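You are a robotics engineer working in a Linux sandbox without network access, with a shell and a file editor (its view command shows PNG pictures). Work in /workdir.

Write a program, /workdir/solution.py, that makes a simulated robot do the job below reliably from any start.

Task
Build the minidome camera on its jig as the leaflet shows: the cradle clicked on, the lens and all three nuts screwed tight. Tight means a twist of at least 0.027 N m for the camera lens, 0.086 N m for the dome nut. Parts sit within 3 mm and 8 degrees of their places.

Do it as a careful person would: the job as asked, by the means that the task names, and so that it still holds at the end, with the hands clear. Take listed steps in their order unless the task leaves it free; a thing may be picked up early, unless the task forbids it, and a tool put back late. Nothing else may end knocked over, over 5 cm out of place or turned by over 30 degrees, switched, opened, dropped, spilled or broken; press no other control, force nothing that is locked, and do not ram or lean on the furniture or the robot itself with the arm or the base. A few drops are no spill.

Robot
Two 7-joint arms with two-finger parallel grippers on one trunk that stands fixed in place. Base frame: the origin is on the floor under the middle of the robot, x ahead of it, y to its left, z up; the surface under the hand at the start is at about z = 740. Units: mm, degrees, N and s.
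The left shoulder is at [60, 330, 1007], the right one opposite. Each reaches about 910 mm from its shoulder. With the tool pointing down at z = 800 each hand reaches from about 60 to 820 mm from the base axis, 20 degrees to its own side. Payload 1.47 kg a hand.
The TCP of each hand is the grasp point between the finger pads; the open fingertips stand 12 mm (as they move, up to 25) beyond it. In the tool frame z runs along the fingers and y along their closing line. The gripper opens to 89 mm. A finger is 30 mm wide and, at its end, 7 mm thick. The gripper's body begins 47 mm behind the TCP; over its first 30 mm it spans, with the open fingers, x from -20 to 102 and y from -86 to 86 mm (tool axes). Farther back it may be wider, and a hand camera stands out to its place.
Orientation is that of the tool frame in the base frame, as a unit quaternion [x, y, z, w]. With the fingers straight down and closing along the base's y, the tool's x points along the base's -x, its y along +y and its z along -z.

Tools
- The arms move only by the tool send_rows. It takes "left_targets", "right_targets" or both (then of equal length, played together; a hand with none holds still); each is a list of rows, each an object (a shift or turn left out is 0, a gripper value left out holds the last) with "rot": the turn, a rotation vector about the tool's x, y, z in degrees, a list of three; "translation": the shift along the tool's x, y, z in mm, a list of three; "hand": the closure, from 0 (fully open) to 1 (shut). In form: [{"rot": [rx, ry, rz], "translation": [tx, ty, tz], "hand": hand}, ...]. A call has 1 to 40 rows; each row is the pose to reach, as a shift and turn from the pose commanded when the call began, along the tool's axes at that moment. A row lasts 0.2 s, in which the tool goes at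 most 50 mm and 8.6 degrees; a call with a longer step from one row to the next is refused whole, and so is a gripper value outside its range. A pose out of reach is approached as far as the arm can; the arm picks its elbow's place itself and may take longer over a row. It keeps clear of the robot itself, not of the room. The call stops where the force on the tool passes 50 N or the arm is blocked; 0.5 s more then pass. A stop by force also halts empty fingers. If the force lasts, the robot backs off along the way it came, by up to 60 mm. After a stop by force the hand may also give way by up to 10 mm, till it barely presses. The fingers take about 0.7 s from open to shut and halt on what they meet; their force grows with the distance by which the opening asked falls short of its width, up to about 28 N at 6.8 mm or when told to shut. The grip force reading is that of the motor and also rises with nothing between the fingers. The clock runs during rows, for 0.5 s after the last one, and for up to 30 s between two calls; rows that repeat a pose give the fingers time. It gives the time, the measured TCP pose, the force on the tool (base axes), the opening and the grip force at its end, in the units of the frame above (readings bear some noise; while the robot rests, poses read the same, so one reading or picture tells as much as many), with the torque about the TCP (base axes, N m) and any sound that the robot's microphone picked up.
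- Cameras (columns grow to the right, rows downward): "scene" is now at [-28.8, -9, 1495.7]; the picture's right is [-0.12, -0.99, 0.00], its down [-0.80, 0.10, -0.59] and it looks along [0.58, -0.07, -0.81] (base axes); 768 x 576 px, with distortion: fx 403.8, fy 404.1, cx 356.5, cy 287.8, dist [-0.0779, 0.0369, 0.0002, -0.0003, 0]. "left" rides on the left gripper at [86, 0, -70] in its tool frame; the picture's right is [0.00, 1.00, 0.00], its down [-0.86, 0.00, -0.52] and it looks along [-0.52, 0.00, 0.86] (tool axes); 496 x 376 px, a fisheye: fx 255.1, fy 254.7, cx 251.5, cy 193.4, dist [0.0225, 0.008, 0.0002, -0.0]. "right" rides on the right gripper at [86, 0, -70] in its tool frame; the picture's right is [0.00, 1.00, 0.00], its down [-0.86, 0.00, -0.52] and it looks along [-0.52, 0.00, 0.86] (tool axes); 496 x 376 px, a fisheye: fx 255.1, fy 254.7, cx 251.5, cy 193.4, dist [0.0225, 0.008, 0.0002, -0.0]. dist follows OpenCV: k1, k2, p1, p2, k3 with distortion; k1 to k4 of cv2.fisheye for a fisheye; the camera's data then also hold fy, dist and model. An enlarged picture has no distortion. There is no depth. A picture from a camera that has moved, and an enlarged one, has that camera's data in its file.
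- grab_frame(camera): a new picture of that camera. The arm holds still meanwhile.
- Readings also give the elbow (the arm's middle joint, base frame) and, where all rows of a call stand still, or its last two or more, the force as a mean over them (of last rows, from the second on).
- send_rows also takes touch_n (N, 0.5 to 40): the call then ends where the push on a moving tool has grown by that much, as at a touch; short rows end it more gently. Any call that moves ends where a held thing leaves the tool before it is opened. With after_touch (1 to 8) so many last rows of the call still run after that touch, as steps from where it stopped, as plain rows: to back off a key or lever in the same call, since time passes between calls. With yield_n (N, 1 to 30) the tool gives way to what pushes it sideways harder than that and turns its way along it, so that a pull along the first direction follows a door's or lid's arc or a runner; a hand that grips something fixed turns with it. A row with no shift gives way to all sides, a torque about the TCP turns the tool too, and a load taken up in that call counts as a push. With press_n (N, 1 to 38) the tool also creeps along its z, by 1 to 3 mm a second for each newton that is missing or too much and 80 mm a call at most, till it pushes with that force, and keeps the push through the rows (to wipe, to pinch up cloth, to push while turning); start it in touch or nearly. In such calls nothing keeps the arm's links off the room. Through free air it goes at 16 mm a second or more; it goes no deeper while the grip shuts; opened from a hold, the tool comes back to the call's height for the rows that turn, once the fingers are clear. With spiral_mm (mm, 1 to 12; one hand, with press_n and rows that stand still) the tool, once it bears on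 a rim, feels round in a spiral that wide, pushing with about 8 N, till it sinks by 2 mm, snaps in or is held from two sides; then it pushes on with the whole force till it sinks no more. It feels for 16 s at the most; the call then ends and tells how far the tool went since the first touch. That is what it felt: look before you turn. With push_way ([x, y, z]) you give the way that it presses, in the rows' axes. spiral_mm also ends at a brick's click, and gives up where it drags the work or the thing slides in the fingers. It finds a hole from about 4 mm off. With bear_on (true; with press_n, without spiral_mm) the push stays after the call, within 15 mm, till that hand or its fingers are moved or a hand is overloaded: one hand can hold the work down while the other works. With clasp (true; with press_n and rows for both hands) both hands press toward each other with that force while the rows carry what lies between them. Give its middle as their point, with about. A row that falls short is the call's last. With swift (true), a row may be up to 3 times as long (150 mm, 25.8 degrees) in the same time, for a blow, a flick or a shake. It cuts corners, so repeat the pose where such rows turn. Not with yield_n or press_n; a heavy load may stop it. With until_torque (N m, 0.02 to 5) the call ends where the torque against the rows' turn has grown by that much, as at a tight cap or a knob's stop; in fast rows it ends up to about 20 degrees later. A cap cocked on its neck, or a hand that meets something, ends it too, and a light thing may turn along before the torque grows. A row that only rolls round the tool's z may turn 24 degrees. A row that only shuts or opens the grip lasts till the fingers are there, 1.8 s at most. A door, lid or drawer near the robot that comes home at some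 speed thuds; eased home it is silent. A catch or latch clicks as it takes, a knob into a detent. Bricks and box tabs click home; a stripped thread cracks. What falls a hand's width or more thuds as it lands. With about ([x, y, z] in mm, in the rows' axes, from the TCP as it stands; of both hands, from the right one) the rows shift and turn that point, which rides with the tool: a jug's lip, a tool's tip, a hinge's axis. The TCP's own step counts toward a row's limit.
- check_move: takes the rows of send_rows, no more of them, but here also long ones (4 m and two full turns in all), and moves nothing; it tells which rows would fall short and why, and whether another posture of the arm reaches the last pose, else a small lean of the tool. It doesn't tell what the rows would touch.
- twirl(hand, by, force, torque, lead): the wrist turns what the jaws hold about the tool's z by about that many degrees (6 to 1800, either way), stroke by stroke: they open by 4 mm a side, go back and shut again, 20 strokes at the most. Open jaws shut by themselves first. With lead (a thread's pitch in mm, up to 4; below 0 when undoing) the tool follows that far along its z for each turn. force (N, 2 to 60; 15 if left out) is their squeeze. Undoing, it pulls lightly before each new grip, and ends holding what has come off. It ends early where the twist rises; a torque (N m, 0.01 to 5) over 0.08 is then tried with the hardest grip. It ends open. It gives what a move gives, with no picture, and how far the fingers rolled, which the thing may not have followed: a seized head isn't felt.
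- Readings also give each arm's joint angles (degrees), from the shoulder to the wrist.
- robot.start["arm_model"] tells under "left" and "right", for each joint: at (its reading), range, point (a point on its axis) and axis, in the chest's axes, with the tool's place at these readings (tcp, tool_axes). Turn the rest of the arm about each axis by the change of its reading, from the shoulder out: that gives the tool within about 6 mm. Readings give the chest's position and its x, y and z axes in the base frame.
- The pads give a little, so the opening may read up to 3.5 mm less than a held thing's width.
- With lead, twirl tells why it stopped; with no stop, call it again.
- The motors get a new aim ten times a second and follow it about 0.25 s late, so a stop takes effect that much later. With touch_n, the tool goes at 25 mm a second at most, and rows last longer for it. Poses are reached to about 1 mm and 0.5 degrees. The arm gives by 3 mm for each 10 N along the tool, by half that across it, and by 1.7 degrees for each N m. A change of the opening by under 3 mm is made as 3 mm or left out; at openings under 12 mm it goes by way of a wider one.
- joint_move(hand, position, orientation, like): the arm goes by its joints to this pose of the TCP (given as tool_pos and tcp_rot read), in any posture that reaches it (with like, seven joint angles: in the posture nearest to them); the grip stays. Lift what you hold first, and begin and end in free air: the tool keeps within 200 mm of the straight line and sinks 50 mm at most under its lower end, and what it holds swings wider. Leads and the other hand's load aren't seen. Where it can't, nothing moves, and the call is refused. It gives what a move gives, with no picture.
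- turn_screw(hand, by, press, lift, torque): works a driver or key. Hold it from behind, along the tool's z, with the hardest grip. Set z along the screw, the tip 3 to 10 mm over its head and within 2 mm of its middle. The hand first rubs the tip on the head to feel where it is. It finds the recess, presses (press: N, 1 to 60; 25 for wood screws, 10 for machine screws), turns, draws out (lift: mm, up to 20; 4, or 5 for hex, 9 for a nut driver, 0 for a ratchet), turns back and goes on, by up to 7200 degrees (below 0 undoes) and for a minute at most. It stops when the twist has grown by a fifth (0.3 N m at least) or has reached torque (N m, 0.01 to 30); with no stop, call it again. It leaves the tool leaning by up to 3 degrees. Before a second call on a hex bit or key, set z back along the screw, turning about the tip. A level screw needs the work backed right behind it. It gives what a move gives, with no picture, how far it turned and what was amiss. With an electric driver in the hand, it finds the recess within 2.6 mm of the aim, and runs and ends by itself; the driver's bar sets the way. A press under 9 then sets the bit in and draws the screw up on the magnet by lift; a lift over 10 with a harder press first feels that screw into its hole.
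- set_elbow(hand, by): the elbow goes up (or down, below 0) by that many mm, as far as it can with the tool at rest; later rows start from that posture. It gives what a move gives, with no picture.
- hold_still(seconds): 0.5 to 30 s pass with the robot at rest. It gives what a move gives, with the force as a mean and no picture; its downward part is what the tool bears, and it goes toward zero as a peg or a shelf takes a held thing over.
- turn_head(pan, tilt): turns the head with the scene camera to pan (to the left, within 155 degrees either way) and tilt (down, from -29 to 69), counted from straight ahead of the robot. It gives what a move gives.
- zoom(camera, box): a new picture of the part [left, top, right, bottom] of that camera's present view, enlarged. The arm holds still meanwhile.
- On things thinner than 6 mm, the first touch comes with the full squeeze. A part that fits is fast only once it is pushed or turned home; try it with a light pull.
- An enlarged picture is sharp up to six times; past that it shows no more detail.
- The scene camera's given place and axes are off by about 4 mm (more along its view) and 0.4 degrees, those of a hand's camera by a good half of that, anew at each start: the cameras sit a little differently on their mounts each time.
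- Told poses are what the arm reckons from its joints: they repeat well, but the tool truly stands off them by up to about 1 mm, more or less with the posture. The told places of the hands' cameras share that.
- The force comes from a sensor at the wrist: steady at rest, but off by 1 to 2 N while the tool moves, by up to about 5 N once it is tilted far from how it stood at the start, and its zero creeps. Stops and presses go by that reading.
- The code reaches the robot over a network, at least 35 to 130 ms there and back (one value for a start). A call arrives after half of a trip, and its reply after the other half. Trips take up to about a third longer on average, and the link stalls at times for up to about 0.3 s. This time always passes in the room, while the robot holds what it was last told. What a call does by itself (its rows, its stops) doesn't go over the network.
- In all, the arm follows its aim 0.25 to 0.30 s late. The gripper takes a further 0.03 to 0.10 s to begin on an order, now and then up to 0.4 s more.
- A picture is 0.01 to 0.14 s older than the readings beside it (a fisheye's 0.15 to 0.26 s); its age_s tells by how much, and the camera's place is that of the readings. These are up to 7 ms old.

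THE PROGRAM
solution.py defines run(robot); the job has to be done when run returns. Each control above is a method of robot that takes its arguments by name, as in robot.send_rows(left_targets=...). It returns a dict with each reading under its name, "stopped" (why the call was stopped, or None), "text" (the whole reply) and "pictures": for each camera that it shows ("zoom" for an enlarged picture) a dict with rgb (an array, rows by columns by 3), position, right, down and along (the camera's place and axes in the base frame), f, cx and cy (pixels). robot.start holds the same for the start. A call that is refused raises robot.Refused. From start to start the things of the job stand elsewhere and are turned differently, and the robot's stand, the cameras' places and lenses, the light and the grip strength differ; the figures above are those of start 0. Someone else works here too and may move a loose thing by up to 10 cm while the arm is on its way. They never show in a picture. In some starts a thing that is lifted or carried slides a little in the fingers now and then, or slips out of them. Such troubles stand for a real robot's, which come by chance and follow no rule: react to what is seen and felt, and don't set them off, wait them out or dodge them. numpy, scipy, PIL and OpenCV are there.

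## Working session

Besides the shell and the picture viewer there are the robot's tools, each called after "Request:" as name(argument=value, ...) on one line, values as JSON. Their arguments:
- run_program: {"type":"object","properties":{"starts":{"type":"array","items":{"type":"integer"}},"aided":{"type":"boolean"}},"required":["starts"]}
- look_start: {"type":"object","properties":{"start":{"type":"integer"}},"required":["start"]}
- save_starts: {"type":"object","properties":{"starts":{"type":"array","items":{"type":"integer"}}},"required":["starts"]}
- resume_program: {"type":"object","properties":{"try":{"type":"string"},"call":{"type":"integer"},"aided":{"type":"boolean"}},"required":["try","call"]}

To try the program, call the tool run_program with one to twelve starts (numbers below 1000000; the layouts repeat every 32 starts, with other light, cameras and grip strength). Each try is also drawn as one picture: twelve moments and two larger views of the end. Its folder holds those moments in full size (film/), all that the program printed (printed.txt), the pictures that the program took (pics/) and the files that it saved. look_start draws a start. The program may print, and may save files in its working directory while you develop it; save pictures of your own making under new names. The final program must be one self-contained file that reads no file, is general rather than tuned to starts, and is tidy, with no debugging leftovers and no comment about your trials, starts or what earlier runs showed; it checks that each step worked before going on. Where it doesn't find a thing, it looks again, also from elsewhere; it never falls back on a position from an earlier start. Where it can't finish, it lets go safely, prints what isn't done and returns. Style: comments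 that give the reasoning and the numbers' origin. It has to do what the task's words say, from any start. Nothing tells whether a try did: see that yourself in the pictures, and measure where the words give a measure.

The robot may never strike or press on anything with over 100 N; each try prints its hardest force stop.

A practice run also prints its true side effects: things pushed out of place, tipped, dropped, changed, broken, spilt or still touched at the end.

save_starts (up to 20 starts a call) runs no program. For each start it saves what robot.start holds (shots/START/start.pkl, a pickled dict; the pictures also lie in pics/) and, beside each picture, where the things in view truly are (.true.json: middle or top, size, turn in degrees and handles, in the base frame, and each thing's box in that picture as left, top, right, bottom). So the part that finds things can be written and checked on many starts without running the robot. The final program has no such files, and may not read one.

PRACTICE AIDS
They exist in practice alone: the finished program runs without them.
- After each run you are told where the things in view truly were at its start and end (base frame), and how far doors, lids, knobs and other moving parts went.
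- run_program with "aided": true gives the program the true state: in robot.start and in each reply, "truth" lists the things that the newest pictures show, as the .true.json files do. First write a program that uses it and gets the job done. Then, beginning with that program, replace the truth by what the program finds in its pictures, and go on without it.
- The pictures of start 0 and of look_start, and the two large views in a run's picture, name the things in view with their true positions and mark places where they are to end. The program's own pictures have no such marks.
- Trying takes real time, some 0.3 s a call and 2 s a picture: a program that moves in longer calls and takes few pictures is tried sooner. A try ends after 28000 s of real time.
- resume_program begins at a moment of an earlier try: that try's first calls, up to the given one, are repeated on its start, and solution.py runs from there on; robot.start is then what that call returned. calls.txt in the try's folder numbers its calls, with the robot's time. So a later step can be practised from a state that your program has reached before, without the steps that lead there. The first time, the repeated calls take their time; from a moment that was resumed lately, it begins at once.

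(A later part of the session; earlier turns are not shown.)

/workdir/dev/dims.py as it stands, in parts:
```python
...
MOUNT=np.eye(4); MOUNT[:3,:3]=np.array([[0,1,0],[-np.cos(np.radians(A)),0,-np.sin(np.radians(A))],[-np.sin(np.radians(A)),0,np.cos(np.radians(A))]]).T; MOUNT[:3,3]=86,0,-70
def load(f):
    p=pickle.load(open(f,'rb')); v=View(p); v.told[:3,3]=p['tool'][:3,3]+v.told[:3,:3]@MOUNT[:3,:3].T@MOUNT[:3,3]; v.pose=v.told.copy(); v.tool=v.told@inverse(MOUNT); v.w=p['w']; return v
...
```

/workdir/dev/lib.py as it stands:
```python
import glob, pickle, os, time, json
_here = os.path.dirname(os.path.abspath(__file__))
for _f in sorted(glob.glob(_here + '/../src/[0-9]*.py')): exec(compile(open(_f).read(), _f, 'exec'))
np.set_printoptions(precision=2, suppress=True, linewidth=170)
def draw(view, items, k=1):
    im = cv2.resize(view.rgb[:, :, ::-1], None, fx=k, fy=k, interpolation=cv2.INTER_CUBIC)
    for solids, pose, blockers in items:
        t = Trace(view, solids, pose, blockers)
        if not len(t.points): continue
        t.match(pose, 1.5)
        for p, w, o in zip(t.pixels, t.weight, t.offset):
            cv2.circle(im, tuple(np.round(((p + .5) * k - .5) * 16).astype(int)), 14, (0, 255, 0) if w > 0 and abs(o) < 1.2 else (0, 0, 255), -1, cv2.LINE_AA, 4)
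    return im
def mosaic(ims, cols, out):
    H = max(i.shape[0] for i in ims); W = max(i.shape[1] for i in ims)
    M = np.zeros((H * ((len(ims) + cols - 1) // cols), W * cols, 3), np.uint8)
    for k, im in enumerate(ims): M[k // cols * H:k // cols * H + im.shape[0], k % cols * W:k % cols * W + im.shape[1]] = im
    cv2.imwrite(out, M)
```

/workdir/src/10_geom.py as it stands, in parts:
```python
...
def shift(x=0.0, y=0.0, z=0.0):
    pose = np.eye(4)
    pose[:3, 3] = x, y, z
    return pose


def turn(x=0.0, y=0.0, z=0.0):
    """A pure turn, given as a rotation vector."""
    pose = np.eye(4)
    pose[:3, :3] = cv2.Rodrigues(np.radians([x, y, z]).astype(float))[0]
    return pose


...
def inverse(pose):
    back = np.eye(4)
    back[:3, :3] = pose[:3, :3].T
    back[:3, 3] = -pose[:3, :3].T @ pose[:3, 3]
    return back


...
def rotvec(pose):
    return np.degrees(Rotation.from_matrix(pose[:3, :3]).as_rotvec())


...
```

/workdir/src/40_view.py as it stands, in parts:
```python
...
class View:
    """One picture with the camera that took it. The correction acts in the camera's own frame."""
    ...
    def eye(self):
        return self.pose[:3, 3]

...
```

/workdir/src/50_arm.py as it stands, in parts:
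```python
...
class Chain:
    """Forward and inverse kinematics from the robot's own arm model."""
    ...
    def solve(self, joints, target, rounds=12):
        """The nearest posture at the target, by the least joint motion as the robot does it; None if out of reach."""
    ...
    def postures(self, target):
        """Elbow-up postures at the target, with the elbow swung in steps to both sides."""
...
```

```bash
cd /workdir; cat dev/dims.py; cat /tmp/t.py; ls runs/005_start0 runs/005_start2 runs/005_start7 runs/005_start13; ls shots/0 shots/0/pics
```

```text
import sys; sys.path.insert(0,'dev')
from lib import *
def radial(r, a): return turn(z=a) @ shift(r)
A=31.17
MOUNT=np.eye(4); MOUNT[:3,:3]=np.array([[0,1,0],[-np.cos(np.radians(A)),0,-np.sin(np.radians(A))],[-np.sin(np.radians(A)),0,np.cos(np.radians(A))]]).T; MOUNT[:3,3]=86,0,-70
def load(f):
    p=pickle.load(open(f,'rb')); v=View(p); v.told[:3,3]=p['tool'][:3,3]+v.told[:3,:3]@MOUNT[:3,:3].T@MOUNT[:3,3]; v.pose=v.told.copy(); v.tool=v.told@inverse(MOUNT); v.w=p['w']; return v
L3=(0,120,240)
def thin(r,z,at): return Solid([(0,z-.02),(r,z-.02),(r,z),(0,z)],at)
D=dict(
 jig=(dict(l=154,w=160,t=11,cx=0,sx=68,sy=71,sr=3.5,sh=.6,pr=4,ph=11,pc=1.5,pz=3,x1=50,y1=13.5,x2=22,y2=41.5,x3=-17,y3=52,x4=-40.5,y4=38.3),
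  lambda p:[box(p.l,p.w,-p.t,0),*[rod(p.sr,0,p.sh,shift(a*p.sx,b*p.sy)) for a in(-1,1) for b in(-1,1)],*[Solid([(0,0),(p.pr,0),(p.pr,p.ph-p.pz),(p.pr-p.pc,p.ph),(0,p.ph)],shift(x,s*y)) for s in(1,-1) for x,y in((p.x1,p.y1),(p.x2,p.y2),(p.x3,p.y3),(p.x4,p.y4))]],['cx']),
 base=(dict(R=42,h=12,ro=35,rh=15,ri=32,fl=3,lr=8.5,lR=54,lh=12,sr=2.5,sR=54,sh=31,sc=1,sz=1.5,pb=4,ph=11,pr=2,pm=16,pt=18,pq=1,x1=15,y1=15,x2=-6,y2=-15,qr=3,a1=15,b1=-15,a2=-15,b2=15,a3=-16,b3=-15,gr=5,gz=6,g1=12,g2=17,g3=3),
  lambda p:[Solid([(0,0),(p.R,0),(p.R,p.h),(p.ro,p.h),(p.ro,p.rh),(p.ri,p.rh),(p.ri,p.fl),(0,p.fl)]),*[rod(p.lr,0,p.lh,radial(p.lR-5,a),core=(5,0)) for a in L3],
   *[Solid([(0,p.lh),(p.sr,p.lh),(p.sr,p.sh-p.sz),(p.sr-p.sc,p.sh),(0,p.sh)],radial(p.sR,a)) for a in L3],
   *[Solid([(0,p.fl),(p.pb,p.fl),(p.pb,p.ph),(p.pr,p.ph),(p.pr,p.pm),(p.pq,p.pt),(0,p.pt)],shift(*q)) for q in((p.x1,p.y1),(p.x2,p.y2))],
   *[rod(p.qr,p.fl,p.ph,shift(*q)) for q in((p.a1,p.b1),(p.a2,p.b2),(p.a3,p.b3))],
   Solid([(0,0),(p.gr,0),(p.gr,p.g1),(p.g3,p.g2),(0,p.g2)],shift(-41.5,0,p.gz)@turn(y=-90))],[]),
 board=(dict(s=41.6,t=1.6,pw=14,ph=11.6,pc=1.2,kx=-18.2,ky=3,kl=4,kw=18,kh=6.6,ch=2.6,ax=-2,ay=17.4,al=12,aw=5,bx=17.4,by=0,bl=4.5,bw=12,dx=8.3,dy=-17,dl=8,dw=5,hr=2.6,x1=15,y1=15,x2=-6,y2=-15),
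  lambda p:[box(p.s,p.s,0,p.t),box(p.pw,p.pw,p.t,p.ph,chamfer=p.pc),box(p.kl,p.kw,p.t,p.kh,shift(p.kx,p.ky)),box(p.al,p.aw,p.t,p.ch,shift(p.ax,p.ay)),box(p.bl,p.bw,p.t,p.ch,shift(p.bx,p.by)),box(p.dl,p.dw,p.t,p.ch,shift(p.dx,p.dy)),
   *[thin(p.hr,p.t+.3,shift(*q)) for q in((p.x1,p.y1),(p.x2,p.y2))]],[]),
 cradle=(dict(s=24,z=10,o=14.8,h=19,m=13.6,i=12.3,iz=17.7,f=12),
  lambda p:[box(p.s,p.s,0,p.z),Solid([(0,p.z),(p.o,p.z),(p.o,p.h),(p.m,p.h),(p.i,p.iz),(p.i,p.f),(0,p.f)],square=True)],['h']),
 block=(dict(s=24,z=14.5,o=8.3,h=20,m=7,i=6,iz=19,q=5),
  lambda p:[box(p.s,p.s,0,p.z),Solid([(p.i,p.z),(p.o,p.z),(p.o,p.h),(p.m,p.h),(p.i,p.iz)]),box(p.q,p.q,p.z,p.z+.3)],[]),
 lens=(dict(r0=6,z=4,r=8,h=18,g=6.2,cr=7,cz=17),lambda p:[Solid([(0,0),(p.r0,0),(p.r0,p.z),(p.r,p.z),(p.r,p.cz),(p.cr,p.h),(p.g,p.h),(0,p.h)])],[]),
 ir=(dict(i=9,o=20,h=7,lr=2.1,lR=16.3,lz=7.4),lambda p:[Solid([(p.i,0),(p.o,0),(p.o,p.h),(p.i,p.h)]),*[thin(p.lr,p.lz,radial(p.lR,a)) for a in range(0,360,30)]],[]),
 hood=(dict(i=8.5,o=12.5,h=11,m=9.7,mz=9.8),lambda p:[Solid([(p.i,0),(p.o,0),(p.o,p.h),(p.m,p.h),(p.i,p.mz)])],[]),
 cover=(dict(R=42,h=6,cr=28,ch=14,ci=25.5,cz=9,hr=3,lr=8.3,lR=54,lh=5,nw=13),
  lambda p:[Solid([(34,0),(p.R,0),(p.R,p.h),(p.cr,p.ch),(p.ci,p.ch),(p.ci,p.cz)]),*[Solid([(p.hr,0),(p.lr,0),(p.lr,p.lh),(p.hr,p.lh)],radial(p.lR,a)) for a in L3],*[box(9,p.nw,0,p.lh,radial(45,a)) for a in L3]],[]),
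 nut=(dict(i=2.7,r0=6,z=3,r=8.2,r2=8.2,h=14),lambda p:[Solid([(p.i,0),(p.r0,0),(p.r0,p.z),(p.r,p.z),(p.r2,p.h),(p.i,p.h)])],[]),
)
class NS:
    def __init__(s,d): s.__dict__.update(d)
OBJ=[(0,'right','jig',(651,-40,751,0)),(0,'right','base',(452,-53,740,183)),(0,'right','cradle',(541,70,740,94)),(0,'right','nut',(577,-159,740,0)),
 (2,'right','block',(410,-2,740,89)),(2,'right','hood',(459,-21,740,0)),(2,'right','lens',(510,138,740,0)),(2,'right','ir',(484,-208,740,-78)),(2,'right','nut',(501,-130,740,0)),
 (13,'left','board',(640,147,740,112)),(13,'right','block',(657,12,740,164)),(7,'right','cover',(562,-304,740,161+90)),(7,'right','block',(510,16,740,-171))]
ROUND=('nut','hood','lens')
def alle(sol,eye,sp):
    r=[s.edges(eye,sp) for s in sol]; return np.vstack([a[0] for a in r])
def pad(w,sg,p): return rod(p.cr,0,p.t,shift(p.x,sg*(w/2+p.dw),tip_depth(w)+p.dz-19)@turn(x=-90*sg),core=(p.hw-p.cr,19-p.cr))
def hand(w):
    t=tip_depth(w); return [box(34,12,t-45,t+1,shift(0,s*(w/2+4.5))) for s in(1,-1)]+[box(34,8,t-50,t-7,shift(0,s*(w/2+11))) for s in(1,-1)]+[box(56,200,-90,t-38)]
if __name__=='__main__':
    st=pickle.load(open('dev/dims.pkl','rb')) if os.path.exists('dev/dims.pkl') else None
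    V=[[load(f) for f in sorted(glob.glob(f'runs/005_start{s}/{n}_?.pkl'))] for s,h,n,_ in OBJ]
    dims={n:dict(D[n][0],**(st['dims'][n] if st else {})) for n in D}
    for a in sys.argv[2:]: n,k,x=a.split(':'); dims[n][k]=float(x)
    if st: C,T=st['C'],st['T']
    else:
        C={(s,h):np.zeros(6) for s,h,_,_ in OBJ}; T=[]
    corr=lambda c: shift(*c[:3])@turn(*c[3:])
    if not st:
        # first: independent fits per view, then mounts from these
        F=[]
        for (s,h,n,p),vs in zip(OBJ,V):
            sol=D[n][1](NS(dims[n])); f=[]
            for v in vs:
                b=moved(hand(v.w),v.tool); t,_=search(v,sol,upright(p[:3],p[3]),16 if n in('cover','base') else 9,(0,) if n in ROUND else(-2,0,2),b); t,q=fit(v,sol,t,[5,5,.01,0,0,0 if n in ROUND else 3],b); f.append(t)
            F.append(f); T.append(upright(np.mean([t[:3,3] for t in f],0),yaw_of(f[0])))
        for key in C:
            idx=[i for i,o in enumerate(OBJ) if o[:2]==key]
            def res(x):
                r=[x[:3]/2,x[3:6]/.2]
                for j,i in enumerate(idx):
                    for v,t in zip(V[i],F[i]): r.append((v.project(T[i][:3,3]+np.r_[x[6+2*j:8+2*j],0],v.told@corr(x[:6]))-v.project(t[:3,3]))[0]/v.scale(t[:3,3])/.3)
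                return np.concatenate(r)
            x=least_squares(res,np.zeros(6+2*len(idx)),loss='soft_l1').x; C[key]=x[:6]
            for j,i in enumerate(idx): T[i]=shift(*x[6+2*j:8+2*j])@T[i]
    names=[(n,k) for n in D for k in dims[n] if k not in D[n][2]]
    for reach in eval(sys.argv[1]):
        nv=sum(map(len,V)); keys=list(C); o1=len(names); o2=o1+6*len(keys); o3=o2+6*len(OBJ); N=o3+3*nv
        H=np.zeros((N,N)); g=np.zeros(N); vi=0; sup={}
        for i,((s,h,n,_),vs) in enumerate(zip(OBJ,V)):
            sol=D[n][1](NS(dims[n])); var=[(j,D[n][1](NS(dict(dims[n],**{k:dims[n][k]+1e-4})))) for j,(m,k) in enumerate(names) if m==n]
            for v in vs:
                if not hasattr(v,'off'): v.off=np.zeros(3)
                cam=lambda c,off: shift(*off)@v.told@corr(c)
                c=C[s,h]; v.pose=cam(c,v.off); tr=Trace(v,sol,T[i],moved(hand(v.w),v.tool),4); tr.match(T[i],reach); m0=tr.misses(T[i])
                eye=carry(inverse(T[i]),v.eye); sp=4/v.scale(T[i][:3,3]); E0=alle(sol,eye,sp)
                from scipy.spatial import cKDTree
                ix=cKDTree(E0).query(tr.points)[1]; cols=[]; J=[]; P0=tr.points
                for j,s2 in var:
                    E1=alle(s2,eye,sp)
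                    if len(E1)!=len(E0): continue
                    tr.points=P0+(E1-E0)[ix]; J.append((tr.misses(T[i])-m0)/1e-4); cols.append(j)
                tr.points=P0
                for k in range(6):
                    e=np.eye(6)[k]*1e-3
                    J.append((tr.misses(T[i],cam(c+e,v.off))-m0)/1e-3); cols.append(o1+6*keys.index((s,h))+k)
                    if k in(3,4) or (k==5 and n in ROUND): continue
                    J.append((tr.misses(nudged(T[i],e))-m0)/1e-3); cols.append(o2+6*i+k)
                for k in range(3): J.append((tr.misses(T[i],cam(c,v.off+np.eye(3)[k]*1e-3))-m0)/1e-3); cols.append(o3+3*vi+k)
                J=np.array(J).T; w=tr.weight/(1+(m0/(.4*reach))**2)**2*(1.5/reach)**2
                H[np.ix_(cols,cols)]+=J.T@(J*w[:,None]); g[cols]+=J.T@(w*m0)
                sl=slice(o3+3*vi,o3+3*vi+3); H[sl,sl]+=np.eye(3)*300; g[sl]+=v.off*300; vi+=1
                sup.setdefault((s,n),[]).append(round(tr.support(),2))
        for a,key in enumerate(keys):
            sl=slice(o1+6*a,o1+6*a+6); w=np.array([1,1,1,100,100,100.])*10; H[sl,sl]+=np.diag(w); g[sl]+=w*C[key]
        for i,o in enumerate(OBJ):
            if o[2]!='jig': j=o2+6*i+2; H[j,j]+=100; g[j]+=100*(T[i][2,3]-740)
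        x=-np.linalg.solve(H+np.eye(N)*5,g)
        for j,(n,k) in enumerate(names): dims[n][k]+=x[j]
        for a,key in enumerate(keys): C[key]=C[key]+x[o1+6*a:o1+6*a+6]
        for i in range(len(OBJ)): T[i]=nudged(T[i],x[o2+6*i:o2+6*i+6])
        for vi,v in enumerate(sum(V,[])): v.off=v.off+x[o3+3*vi:o3+3*vi+3]
    pickle.dump(dict(dims=dims,C=C,T=T),open('dev/dims.pkl','wb'))
    for n in dims: print(n,' '.join(f'{k}={x:.2f}' for k,x in dims[n].items()))
    for k in C: print(k,C[k])
    for o,t,vs in zip(OBJ,T,V): print(o[:3],t[:3,3],round(yaw_of(t),1),sup[o[0],o[2]],'off',np.array([norm(v.off) for v in vs]))
    ims=[]
    for (s,h,n,_),t,vs in zip(OBJ,T,V):
        if (s,n) in((2,'nut'),(13,'block'),(7,'block')): continue
        for j in (1,-1): v=vs[j]; cv2.imwrite(f'pics/d_{n}{j%3}.png',draw(v,[(D[n][1](NS(dims[n])),t,moved(hand(v.w),v.tool))],1))
import sys; sys.path.insert(0,'dev')
from dims import *
from scipy.spatial import cKDTree
st=pickle.load(open('dev/dims.pkl','rb'))
def fingers(w,p):
    out=[]
    for s in(1,-1):
        at=shift(0,s*w/2,tip_depth(w))@turn(x=-90*s)
        out+=[rod(p.cr,0,p.t,shift(0,0,p.dz-p.pl/2)@at,core=(p.hw-p.cr,p.pl/2-p.cr)), rod(p.cr2,p.t,p.t2,shift(0,0,p.dz2-25)@at,core=(p.hw2-p.cr2,25-p.cr2))]
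    return out
def block(w): t=tip_depth(w); return [box(60,200,-90,t-26,shift(10))]+[box(19,6.3,t-50,t-9,shift(0,s*(w/2+10.3))) for s in(1,-1)]
P=dict(cr=3,t=2,dz=-.7,pl=38,hw=14.5,cr2=4,t2=6.8,dz2=.3,hw2=15.5)
V=[]
for s,h in((0,'right'),(2,'right'),(13,'left')):
    for f in sorted(glob.glob(f'runs/005_start{s}/fing*')):
        v=load(f); c=st['C'][s,h]; v.pose=v.told@shift(*c[:3])@turn(*c[3:]); v.s=s; v.name=f[5:]; v.dw=0; v.T=v.tool.copy(); V.append(v)
names=[k for k in P if k not in('pl',)]
for reach in (8,6,5,4,3,3,2,2,1.5,1.5):
    N=len(names)+4*len(V); H=np.zeros((N,N)); g=np.zeros(N)
    for i,v in enumerate(V):
        w=v.w+v.dw; sol=fingers(w,NS(P)); tr=Trace(v,sol,v.T,moved(block(w),v.T),4); tr.match(v.T,reach); m0=tr.misses(v.T); v.sup=tr.support()
        eye=carry(inverse(v.T),v.eye); sp=4/v.scale(v.T[:3,3]); E0=alle(sol,eye,sp); ix=cKDTree(E0).query(tr.points)[1]; P0=tr.points; J=[]; cols=[]
        for j,s2 in [(j,fingers(w,NS(dict(P,**{k:P[k]+1e-4})))) for j,k in enumerate(names)]+[(len(names)+4*i+3,fingers(w+1e-4,NS(P)))]:
            E1=alle(s2,eye,sp)
            if len(E1)==len(E0): tr.points=P0+(E1-E0)[ix]; J.append((tr.misses(v.T)-m0)/1e-4); cols.append(j)
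        tr.points=P0
        for k in range(3): J.append((tr.misses(v.T@shift(*np.eye(3)[k]*1e-3))-m0)/1e-3); cols.append(len(names)+4*i+k)
        J=np.array(J).T; ww=tr.weight/(1+(m0/(.4*reach))**2)**2
        H[np.ix_(cols,cols)]+=J.T@(J*ww[:,None]); g[cols]+=J.T@(ww*m0)
        off=np.r_[(inverse(v.tool)@v.T)[:3,3],v.dw]; sl=slice(len(names)+4*i,len(names)+4*i+4); H[sl,sl]+=np.eye(4)*5; g[sl]+=5*off
    x=-np.linalg.solve(H+np.eye(N)*5,g)
    for j,k in enumerate(names): P[k]+=x[j]
    for i,v in enumerate(V): e=x[len(names)+4*i:][:4]; v.T=v.T@shift(*e[:3]); v.dw+=e[3]
print({k:round(x,2) for k,x in P.items()})
for v in V: print(v.name,v.w,(inverse(v.tool)@v.T)[:3,3],round(v.dw,2),round(v.sup,2))
ims=[]
for v in (V[0],V[2],V[9]):
    v.rgb=(255*(v.rgb/255.)**.55).astype(np.uint8); w=v.w+v.dw; ims.append(draw(v,[(fingers(w,NS(P)),v.T,moved(block(w),v.T))])[::-1,::-1])
mosaic(ims,3,'pics/a.png')
runs/005_start0:
base_0.pkl
base_1.pkl
base_2.pkl
base_3.pkl
base_4.pkl
base_5.pkl
base_6.pkl
calls.txt
cradle_0.pkl
cradle_1.pkl
cradle_2.pkl
cradle_3.pkl
cradle_4.pkl
cradle_5.pkl
film
film.png
fing_right_1_0.pkl
fing_right_1_45.pkl
fing_right_1_80.pkl
fing_right_3_60.pkl
jig_0.pkl
jig_1.pkl
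jig_2.pkl
jig_3.pkl
jig_4.pkl
jig_5.pkl
nut_0.pkl
nut_1.pkl
nut_2.pkl
nut_3.pkl
nut_4.pkl
nut_5.pkl
nut_6.pkl
pics
printed.txt
scene.pkl
side_0.pkl
side_50.pkl
side_75.pkl
solution.py

runs/005_start13:
block_0.pkl
block_1.pkl
block_2.pkl
block_3.pkl
block_4.pkl
board_0.pkl
board_1.pkl
board_2.pkl
board_3.pkl
board_4.pkl
board_5.pkl
calls.txt
film
film.png
fing_left_1_0.pkl
fing_left_1_45.pkl
fing_left_1_80.pkl
fing_left_3_60.pkl
pics
printed.txt
scene.pkl
solution.py

runs/005_start2:
block_0.pkl
block_1.pkl
block_2.pkl
block_3.pkl
block_4.pkl
block_5.pkl
block_6.pkl
calls.txt
film
film.png
fing_right_1_0.pkl
fing_right_1_45.pkl
fing_right_1_80.pkl
fing_right_3_60.pkl
hood_0.pkl
hood_1.pkl
hood_2.pkl
hood_3.pkl
hood_4.pkl
hood_5.pkl
hood_6.pkl
ir_0.pkl
ir_1.pkl
ir_2.pkl
ir_3.pkl
ir_4.pkl
ir_5.pkl
ir_6.pkl
lens_0.pkl
lens_1.pkl
lens_2.pkl
lens_3.pkl
lens_4.pkl
lens_5.pkl
nut_0.pkl
nut_1.pkl
nut_2.pkl
nut_3.pkl
nut_4.pkl
nut_5.pkl
nut_6.pkl
pics
printed.txt
scene.pkl
solution.py

runs/005_start7:
block_0.pkl
block_1.pkl
block_2.pkl
block_3.pkl
block_4.pkl
block_5.pkl
calls.txt
cover_0.pkl
cover_1.pkl
cover_2.pkl
cover_3.pkl
cover_4.pkl
cover_5.pkl
film
film.png
pics
printed.txt
scene.pkl
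solution.py
shots/0:
pics
start.pkl

shots/0/pics:
000_left.json
000_left.png
000_left.true.json
000_right.json
000_right.png
000_right.true.json
000_scene.json
000_scene.png
000_scene.true.json
```

View /workdir/start0/pics/000_scene.png

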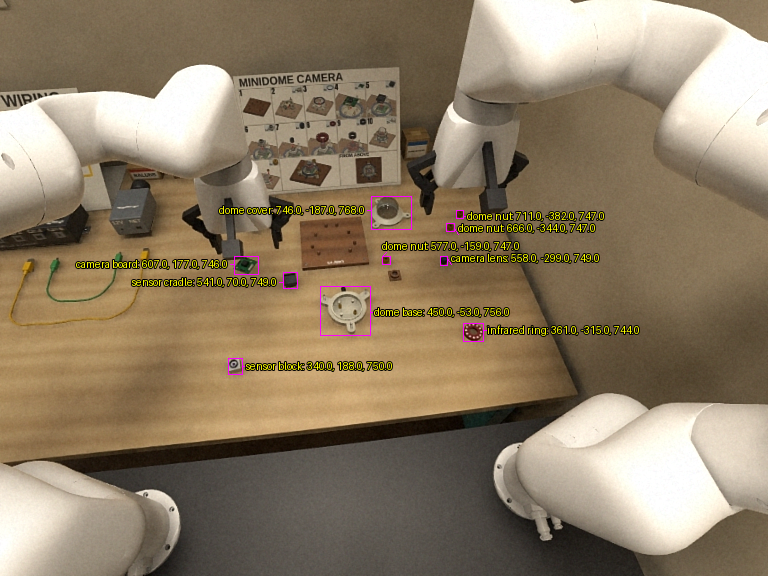

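```bash
cd /workdir; python3 - <<'E'
import sys; sys.path.insert(0,'dev')
from lib import *
ims=[pickle.load(open(f'runs/005_start{s}/scene.pkl','rb'))['rgb'][:,:,::-1] for s in (0,2,7,13)]
mosaic(ims,2,'pics/a.png')
for s in range(16):
    o=pickle.load(open(f'shots/{s}/start.pkl','rb'))
    p=o['pictures']['scene']
    print(s,o['head pan, tilt'],np.round(p['position']),np.round(p['f']),o['left_tool_pos'],o['right_tool_pos'])
print(o.keys()); print(o['pictures']['scene'].keys())
E
cat shots/0/pics/000_scene.true.json | head -c 1500
```

```text
0 [-7.0, 54.1] [ -29.   -9. 1496.] 404.0 [448.5, 115.3, 992.1] [407.0, -220.0, 1085.2]
1 [0.1, 53.5] [ -28.    0. 1496.] 418.0 [446.5, 121.6, 1019.4] [525.8, -325.1, 1034.0]
2 [1.6, 51.6] [ -26.    2. 1499.] 434.0 [454.1, 92.1, 1012.9] [357.6, -161.1, 1091.1]
3 [-7.3, 49.9] [ -25.  -10. 1501.] 409.0 [378.9, 99.0, 1070.1] [424.6, -185.1, 1063.7]
4 [-1.9, 52.6] [ -27.   -2. 1498.] 339.0 [424.4, 184.5, 1055.8] [428.4, -174.9, 1052.0]
5 [-5.7, 52.5] [ -27.   -7. 1498.] 320.0 [448.8, 113.4, 1032.6] [414.7, -205.2, 1082.0]
6 [1.1, 53.1] [ -27.    1. 1497.] 369.0 [598.2, 198.3, 982.2] [339.3, -195.5, 985.8]
7 [-6.3, 49.7] [ -24.   -8. 1502.] 328.0 [439.2, 145.1, 1015.8] [547.1, -346.3, 1017.7]
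8 [-7.2, 52.4] [ -27.   -9. 1498.] 384.0 [438.3, 147.8, 1013.4] [560.3, -330.9, 990.9]
9 [-4.2, 52.1] [ -26.   -6. 1498.] 395.0 [499.5, 181.1, 984.3] [404.9, -223.5, 1049.6]
10 [-1.4, 51.7] [ -26.   -2. 1499.] 328.0 [455.8, 224.8, 1013.1] [344.9, -185.5, 992.3]
11 [5.2, 52.0] [ -26.    7. 1498.] 384.0 [424.3, 184.9, 1029.0] [377.2, -104.4, 1087.7]
12 [-4.7, 50.4] [ -25.   -6. 1501.] 371.0 [365.7, 138.6, 1077.8] [333.5, -205.6, 1030.3]
13 [-16.4, 51.7] [ -29.  -22. 1499.] 419.0 [517.9, 24.5, 1018.3] [500.8, -437.1, 982.8]
14 [-6.2, 50.1] [ -25.   -8. 1501.] 442.0 [450.9, 104.6, 1033.5] [442.3, -299.5, 1004.6]
15 [-5.0, 52.9] [ -27.   -6. 1497.] 447.0 [452.0, 99.7, 1000.3] [476.4, -241.6, 1012.3]
dict_keys(['stopped', 'text', 't', 'left_tool_pos', 'left_tcp_rot', 'left_force', 'left_ft_torque', 'left_width', 'left_finger_force', 'left_joint angles', 'left_elbow', 'right_tool_pos', 'right_tcp_rot', 'right_force', 'right_ft_torque', 'right_width', 'right_finger_force', 'right_joint angles', 'right_elbow', 'chest position', 'chest axes', 'head pan, tilt', 'pictures', 'arm_model'])
dict_keys(['position', 'right', 'down', 'along', 'f', 'cx', 'cy', 'fy', 'dist', 'model', 'age_s', 'rgb'])
{"time_s": 0.0, "things": [{"name": "dome base", "centre": [450.0, -53.0, 756.0], "size": [112.0, 122.0, 31.0], "yaw": 93.0, "tilt": 0, "foot_top_z": [740.0, 771.0], "box": [320, 286, 370, 335]}, {"name": "blue sealing ring", "centre": [748.0, 151.0, 754.0], "size": [82.0, 82.0, 4.0], "yaw": -90.0, "tilt": 0, "foot_top_z": [752.0, 756.0]}, {"name": "camera board", "centre": [607.0, 177.0, 746.0], "size": [42.0, 42.0, 12.0], "yaw": -30.0, "tilt": 0, "foot_top_z": [740.0, 752.0], "box": [234, 256, 258, 274]}, {"name": "sensor block", "centre": [340.0, 188.0, 750.0], "size": [24.0, 24.0, 20.0], "yaw":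 99.0, "tilt": 0, "foot_top_z": [740.0, 760.0], "box": [228, 358, 242, 374]}, {"name": "infrared ring", "centre": [361.0, -315.0, 744.0], "size": [40.0, 40.0, 8.0], "yaw": -104.0, "tilt": 0, "foot_top_z": [740.0, 748.0], "box": [463, 323, 483, 341]}, {"name": "lens hood", "centre": [840.0, -314.0, 745.0], "size": [25.0, 25.0, 11.0], "yaw": -23.0, "tilt": 0, "foot_top_z": [740.0, 751.0]}, {"name": "dome cover", "centre": [746.0, -187.0, 768.0], "size": [111.0, 105.0, 56.0], "yaw": -73.0, "tilt": 0, "foot_top_z": [740.0, 795.0], "box": [371, 196, 411, 229]}, {"name": "sensor cradle", "centre": [541.0, 70.0, 749.0], "size": [30.0, 30.0, 19.0], "yaw": 94.0, "tilt": 0, "foot_top_z": [740.0, 759.0], "box": [283, 272, 297, 288]}, {"name": "camera lens", "centre": [558.0, -299.0, 749.0], "size": [16.0, 16.0, 18.0], "yaw": 53.0, "tilt": 0, "foot_top_z": [740.0, 758.0], "box": [440, 256, 447,
```

View /workdir/pics/a.png

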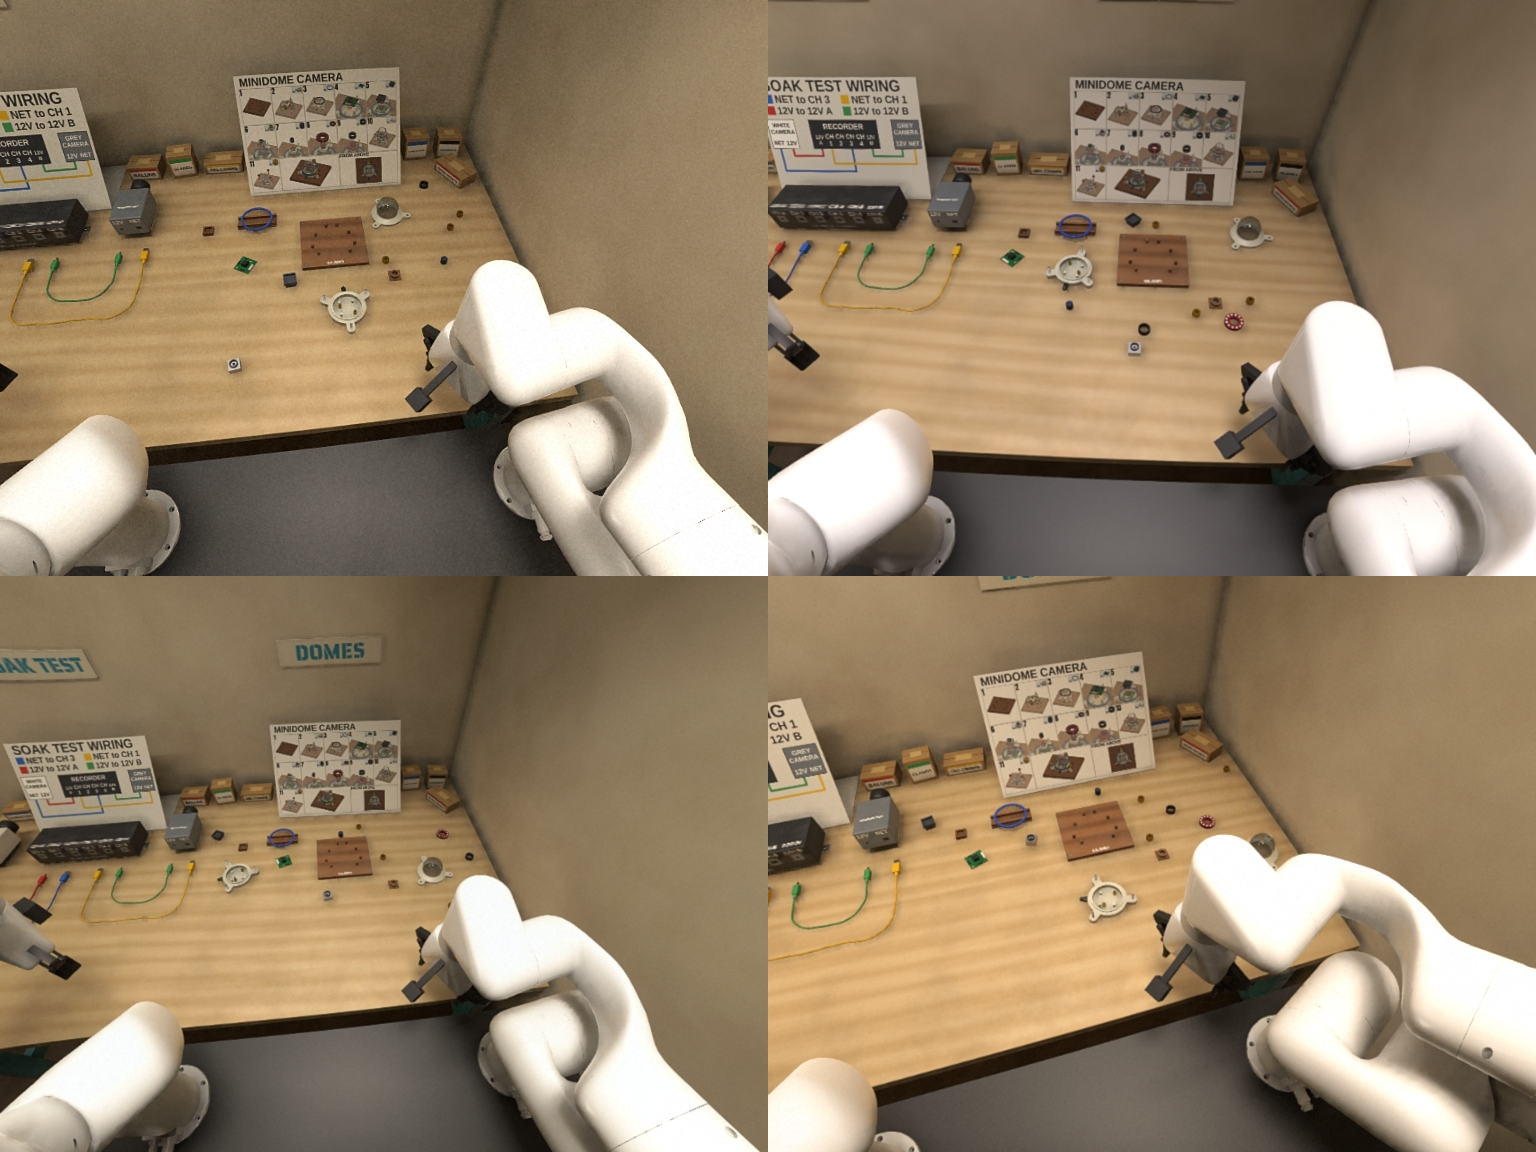

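```bash
cd /workdir; sed -i 's/def block(w): t=tip_depth(w); return \[box(60,200,-90,t-26,shift(10))\]/def block(w): t=tip_depth(w); return [box(50,104,-90,-47)]+[box(22,30,t-70,t-40,shift(0,s*(w\/2+16))) for s in(1,-1)]/' /tmp/t.py; python3 /tmp/t.py; python3 - <<'E'
import json,glob,numpy as np
for s in range(16):
    th={}
    for f in glob.glob(f'/workdir/shots/{s}/pics/*.true.json'):
        for t in json.load(open(f))['things']: th[(t['name'],tuple(t['centre']))]=t
    r=[t for t in th.values() if 'sealing' in t['name']]
    print(s,' '.join(f"{t['name'].split()[-1] if 'infra' not in t['name'] else 'ir'}({t['centre'][0]:.0f},{t['centre'][1]:.0f})" for t in sorted(th.values(),key=lambda t:t['name'])))
E
```

```text
{'cr': np.float64(3.37), 't': np.float64(2.05), 'dz': np.float64(-0.76), 'pl': 38, 'hw': np.float64(14.78), 'cr2': np.float64(4.32), 't2': np.float64(7.06), 'dz2': np.float64(0.57), 'hw2': np.float64(15.96)}
005_start0/fing_right_1_0.pkl 88.7 [-0.37 -0.07  0.52] 0.81 0.78
005_start0/fing_right_1_45.pkl 49.0 [-0.58 -0.03  0.31] 0.4 0.77
005_start0/fing_right_1_80.pkl 18.0 [-0.54 -0.    0.38] 0.13 0.81
005_start0/fing_right_3_60.pkl 35.7 [-0.63 -0.04  0.4 ] 0.21 0.7
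005_start2/fing_right_1_0.pkl 88.8 [-0.64 -0.19  0.91] 0.84 0.76
005_start2/fing_right_1_45.pkl 48.9 [-0.92 -0.13  0.7 ] 0.6 0.72
005_start2/fing_right_1_80.pkl 18.1 [-0.89 -0.13  0.74] 0.08 0.8
005_start2/fing_right_3_60.pkl 36.0 [-1.02 -0.12  0.79] 0.4 0.72
005_start13/fing_left_1_0.pkl 89.0 [ 0.83  0.2  -0.11] 0.61 0.58
005_start13/fing_left_1_45.pkl 48.6 [-0.1  -0.15 -1.42] 0.66 0.46
005_start13/fing_left_1_80.pkl 17.9 [ 0.08  0.23 -1.37] 0.4 0.75
005_start13/fing_left_3_60.pkl 35.5 [ 0.46  0.22 -2.02] 0.61 0.77
0 ring(748,151) board(607,177) lens(558,-299) base(450,-53) cover(746,-187) nut(711,-382) nut(666,-344) nut(577,-159) ir(361,-315) hood(840,-314) block(340,188) cradle(541,70)
1 ring(748,151) board(621,213) lens(668,105) base(396,86) cover(673,-210) nut(776,-362) nut(506,-361) nut(579,-405) ir(788,-149) hood(493,-310) block(529,334) cradle(562,255)
2 ring(748,151) board(649,291) lens(510,138) base(613,140) cover(735,-265) nut(501,-130) nut(764,-47) nut(537,-248) ir(484,-208) hood(459,-21) block(410,-2) cradle(777,10)
3 ring(749,54) board(727,242) lens(559,-491) base(533,124) cover(739,-337) nut(525,-179) nut(427,-387) nut(643,-346) ir(568,-350) hood(488,-488) block(498,243) cradle(635,92)
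4 ring(748,151) board(601,299) lens(471,-197) base(468,176) cover(734,-204) nut(715,-323) nut(820,-315) nut(608,-160) ir(583,-279) hood(597,-203) block(712,318) cradle(788,45)
5 ring(748,101) board(665,-66) lens(427,-297) base(503,317) cover(689,-269) nut(593,-443) nut(769,-81) nut(804,-173) ir(677,-370) hood(456,-346) block(379,78) cradle(622,160) plug(661,376)
6 ring(748,151) board(498,400) lens(575,-239) base(560,166) cover(711,-201) nut(771,-323) nut(538,-298) nut(588,-428) lead(579,569) plug(660,491) ir(428,-38) leaflet(949,-40) hood(740,-408) block(346,238) cradle(766,-62) plug(661,426)
7 ring(748,151) board(657,143) lens(746,-39) base(612,276) cover(562,-304) nut(634,-159) nut(439,-316) nut(776,-100) carton(878,-414) ir(716,-371) hood(609,-427) block(510,16) cradle(786,363) plug(662,426)
8 ring(748,51) board(786,-145) lens(667,41) base(450,67) cover(481,-96) nut(769,-257) nut(746,-296) nut(691,-351) carton(878,-514) lead(579,469) plug(660,391) ir(612,-433) hood(671,-509) block(773,174) cradle(595,121) plug(662,326)
9 ring(748,151) board(638,239) lens(681,-287) base(433,50) cover(719,-185) nut(615,-276) nut(773,-74) nut(585,-197) plug(660,491) ir(608,-360) hood(801,-297) block(572,186) cradle(567,288) plug(662,426)
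10 ring(748,151) board(743,-32) lens(411,-133) base(508,143) cover(655,-227) nut(478,-106) nut(770,-120) nut(756,-159) plug(660,491) ir(430,-352) hood(781,-255) block(678,217) cradle(547,332) plug(661,426)
11 ring(748,151) board(364,342) lens(796,-25) base(459,137) cover(739,-225) nut(444,-6) nut(590,-167) nut(521,-216) ir(502,10) hood(568,-304) block(645,305) cradle(661,95) plug(662,426)
12 ring(748,151) board(541,216) lens(508,-264) base(472,-34) cover(667,-222) nut(607,-411) nut(432,-194) nut(758,-348) ir(368,-216) hood(532,-211) block(899,297) cradle(547,146)
13 ring(748,51) board(640,147) lens(775,-180) base(445,-121) cover(481,-488) nut(718,-280) nut(770,-546) nut(586,-261) carton(878,-514) ir(600,-416) hood(664,-342) block(657,12) cradle(783,253) plug(661,326)
14 ring(798,101) board(695,259) lens(649,138) base(506,-128) cover(772,-221) nut(511,-317) nut(483,-382) nut(709,-340) ir(642,-326) hood(622,-243) block(452,100) cradle(501,161)
15 ring(748,151) board(625,176) lens(610,-304) base(409,-13) cover(707,-202) nut(473,-206) nut(549,-257) nut(797,34) ir(383,-158) hood(713,-337) block(391,184) cradle(498,140)
```

View /workdir/pics/a.png

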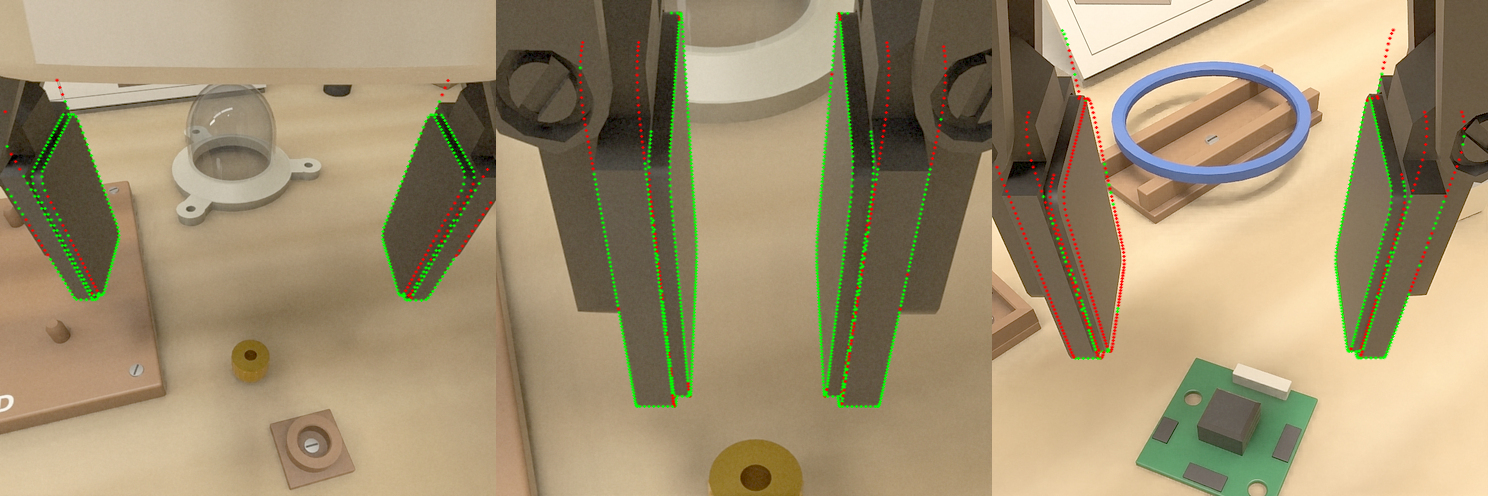

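```bash
cd /workdir; cat > /tmp/r.py <<'E'
import sys; sys.path.insert(0,'dev')
from dims import *
def down(yaw): return turn(z=yaw) @ turn(y=180)
def tool_of(o, h):
    T = np.eye(4); T[:3, :3] = Rotation.from_quat(o[h + '_tcp_rot']).as_matrix(); T[:3, 3] = o[h + '_tool_pos']; return T
for s in range(0,16,2):
    o=pickle.load(open(f'shots/{s}/start.pkl','rb'))
    for h in ('left','right'):
        m=inverse(tool_of(o,h))@View(o['pictures'][h]).told
        print(s,h,m[:3,3],rotvec(inverse(MOUNT)@m),o['pictures'][h]['f'],o[h+'_width'],end=' | ')
    print()
print(o['pictures']['left']['right'],o['pictures']['left']['position'])
ch=Chain(o['arm_model']['right'],shift(0,0,1007)); print(ch.low,ch.high,ch.senses)
for z in (765,790,805,830,850,880):
  for t in (0,3,10,20,40):
    q=ch.postures(shift(700,-330,z)@down(-180)@turn(y=t))[0]; out=[]
    for x in range(700,1000,1):
        q2=ch.solve(q,shift(x,-330,z)@down(-180)@turn(y=t),30)
        if q2 is None: break
        q=q2; out.append((x-60,q))
    print(z,t,out[-1][0],out[-1][1].round(),[ (a,round(b[3])) for a,b in out[-30::6]])
E
python3 /tmp/r.py
```

```text
0 left [ 85.    -0.16 -69.6 ] [ 0.02 -0.11  0.09] 255.1 88.7 | 0 right [ 84.8  -0.3 -70. ] [-0.04 -0.07  0.05] 255.1 88.7 | 
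2 left [ 86.26   0.4  -69.87] [ 0.08  0.06 -0.01] 255.1 88.8 | 2 right [ 86.6   0.4 -69.7] [ 0.01 -0.01  0.05] 255.1 88.8 | 
4 left [ 85.8   0.5 -69.8] [ 0.14  0.01 -0.03] 255.1 88.9 | 4 right [ 85.9    0.87 -70.1 ] [ 0.13 -0.07  0.05] 255.1 88.9 | 
6 left [ 86.1    0.39 -69.9 ] [-0.04  0.1  -0.11] 255.1 88.7 | 6 right [ 86.4   0.  -70.1] [-0.01 -0.   -0.12] 255.1 88.7 | 
8 left [ 86.3   0.  -69.8] [ 0.06 -0.05  0.01] 255.1 88.8 | 8 right [ 86.16   0.1  -70.17] [ 0.09 -0.07 -0.02] 255.1 88.8 | 
10 left [ 85.7  -0.6 -69.8] [ 0.01  0.02 -0.01] 255.1 88.8 | 10 right [ 85.6  -1.  -69.8] [ 0.04  0.02 -0.  ] 255.1 88.8 | 
12 left [ 84.96   0.23 -69.97] [-0.    0.05  0.01] 255.1 88.8 | 12 right [ 85.5   0.3 -69.9] [-0.06  0.09  0.09] 255.1 88.8 | 
14 left [ 85.2   0.5 -70. ] [ 0.05 -0.    0.05] 255.1 88.8 | 14 right [ 85.4    0.67 -69.8 ] [ 0.07 -0.06  0.13] 255.1 88.8 | 
[0. 1. 0.] [ 365.7  105.1 1103.5]
[-175. -116. -175.   -3. -175.  -95. -175.] [175. 118. 175. 181. 175. 178. 175.] [1. 1. 1. 1. 1. 1. 1.]
765 0 725 [ 0. 77.  0. 27. -0. 76.  0.] [(696, 57), (702, 54), (708, 49), (714, 44), (720, 37)]
765 3 738 [ 0. 78.  0. 26. -0. 73.  0.] [(709, 57), (715, 53), (721, 49), (727, 44), (733, 37)]
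765 10 767 [ 0. 80.  0. 25. -0. 65.  0.] [(738, 57), (744, 53), (750, 49), (756, 44), (762, 37)]
765 20 804 [ 0. 81.  0. 26. -0. 53.  0.] [(775, 57), (781, 53), (787, 49), (793, 44), (799, 37)]
765 40 858 [ 0. 88.  0. 25. -0. 27.  0.] [(829, 57), (835, 53), (841, 49), (847, 44), (853, 37)]
790 0 724 [ 0. 75.  0. 28. -0. 78.  0.] [(695, 58), (701, 54), (707, 49), (713, 44), (719, 38)]
790 3 737 [ 0. 75.  0. 28. -0. 74.  0.] [(708, 58), (714, 54), (720, 49), (726, 44), (732, 38)]
790 10 767 [ 0. 78.  0. 25. -0. 67.  0.] [(738, 57), (744, 53), (750, 49), (756, 44), (762, 37)]
790 20 805 [ 0. 79.  0. 25. -0. 55.  0.] [(776, 57), (782, 53), (788, 49), (794, 44), (800, 37)]
790 40 861 [ 0. 84.  0. 27. -0. 28.  0.] [(832, 57), (838, 54), (844, 49), (850, 44), (856, 37)]
805 0 724 [ 0. 76.  0. 23. -0. 81.  0.] [(695, 57), (701, 53), (707, 49), (713, 43), (719, 36)]
805 3 737 [ 0. 75.  0. 25. -0. 77.  0.] [(708, 57), (714, 53), (720, 49), (726, 44), (732, 36)]
805 10 766 [ 0. 75.  0. 27. -0. 68.  0.] [(737, 57), (743, 54), (749, 49), (755, 44), (761, 37)]
805 20 805 [ 0. 78.  0. 26. -0. 56.  0.] [(776, 57), (782, 53), (788, 49), (794, 44), (800, 37)]
805 40 863 [ 0. 84.  0. 26. -0. 30.  0.] [(834, 57), (840, 53), (846, 49), (852, 44), (858, 37)]
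830 0 721 [ 0. 71.  0. 28. -0. 81.  0.] [(692, 57), (698, 54), (704, 49), (710, 44), (716, 37)]
830 3 735 [ 0. 74.  0. 23. -0. 80.  0.] [(706, 57), (712, 53), (718, 49), (724, 43), (730, 36)]
830 10 765 [ 0. 74.  0. 25. -0. 71.  0.] [(736, 57), (742, 53), (748, 49), (754, 44), (760, 36)]
830 20 804 [ 0. 75.  0. 27. -0. 58.  0.] [(775, 57), (781, 54), (787, 49), (793, 44), (799, 37)]
830 40 865 [ 0. 82.  0. 25. -0. 33.  0.] [(836, 57), (842, 53), (848, 49), (854, 44), (860, 37)]
850 0 719 [ 0. 70.  0. 26. -0. 84.  0.] [(690, 57), (696, 53), (702, 49), (708, 44), (714, 37)]
850 3 732 [ 0. 70.  0. 27. -0. 80.  0.] [(703, 57), (709, 54), (715, 49), (721, 44), (727, 37)]
850 10 763 [ 0. 72.  0. 25. -0. 73.  0.] [(734, 57), (740, 53), (746, 49), (752, 44), (758, 37)]
850 20 803 [ 0. 74.  0. 27. -0. 60.  0.] [(774, 57), (780, 53), (786, 49), (792, 44), (798, 37)]
850 40 866 [ 0. 82.  0. 23. -0. 36.  0.] [(837, 57), (843, 53), (849, 49), (855, 44), (861, 37)]
880 0 714 [ 0. 67.  0. 26. -0. 86.  0.] [(685, 57), (691, 53), (697, 49), (703, 44), (709, 37)]
880 3 728 [ 0. 70.  0. 23. -0. 84.  0.] [(699, 57), (705, 53), (711, 49), (717, 43), (723, 36)]
880 10 759 [ 0. 71.  0. 23. -0. 76.  0.] [(730, 57), (736, 53), (742, 49), (748, 43), (754, 36)]
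880 20 800 [ 0. 71.  0. 27. -0. 62.  0.] [(771, 57), (777, 53), (783, 49), (789, 44), (795, 37)]
880 40 866 [ 0. 77.  0. 25. -0. 37.  0.] [(837, 57), (843, 53), (849, 49), (855, 44), (861, 37)]
```

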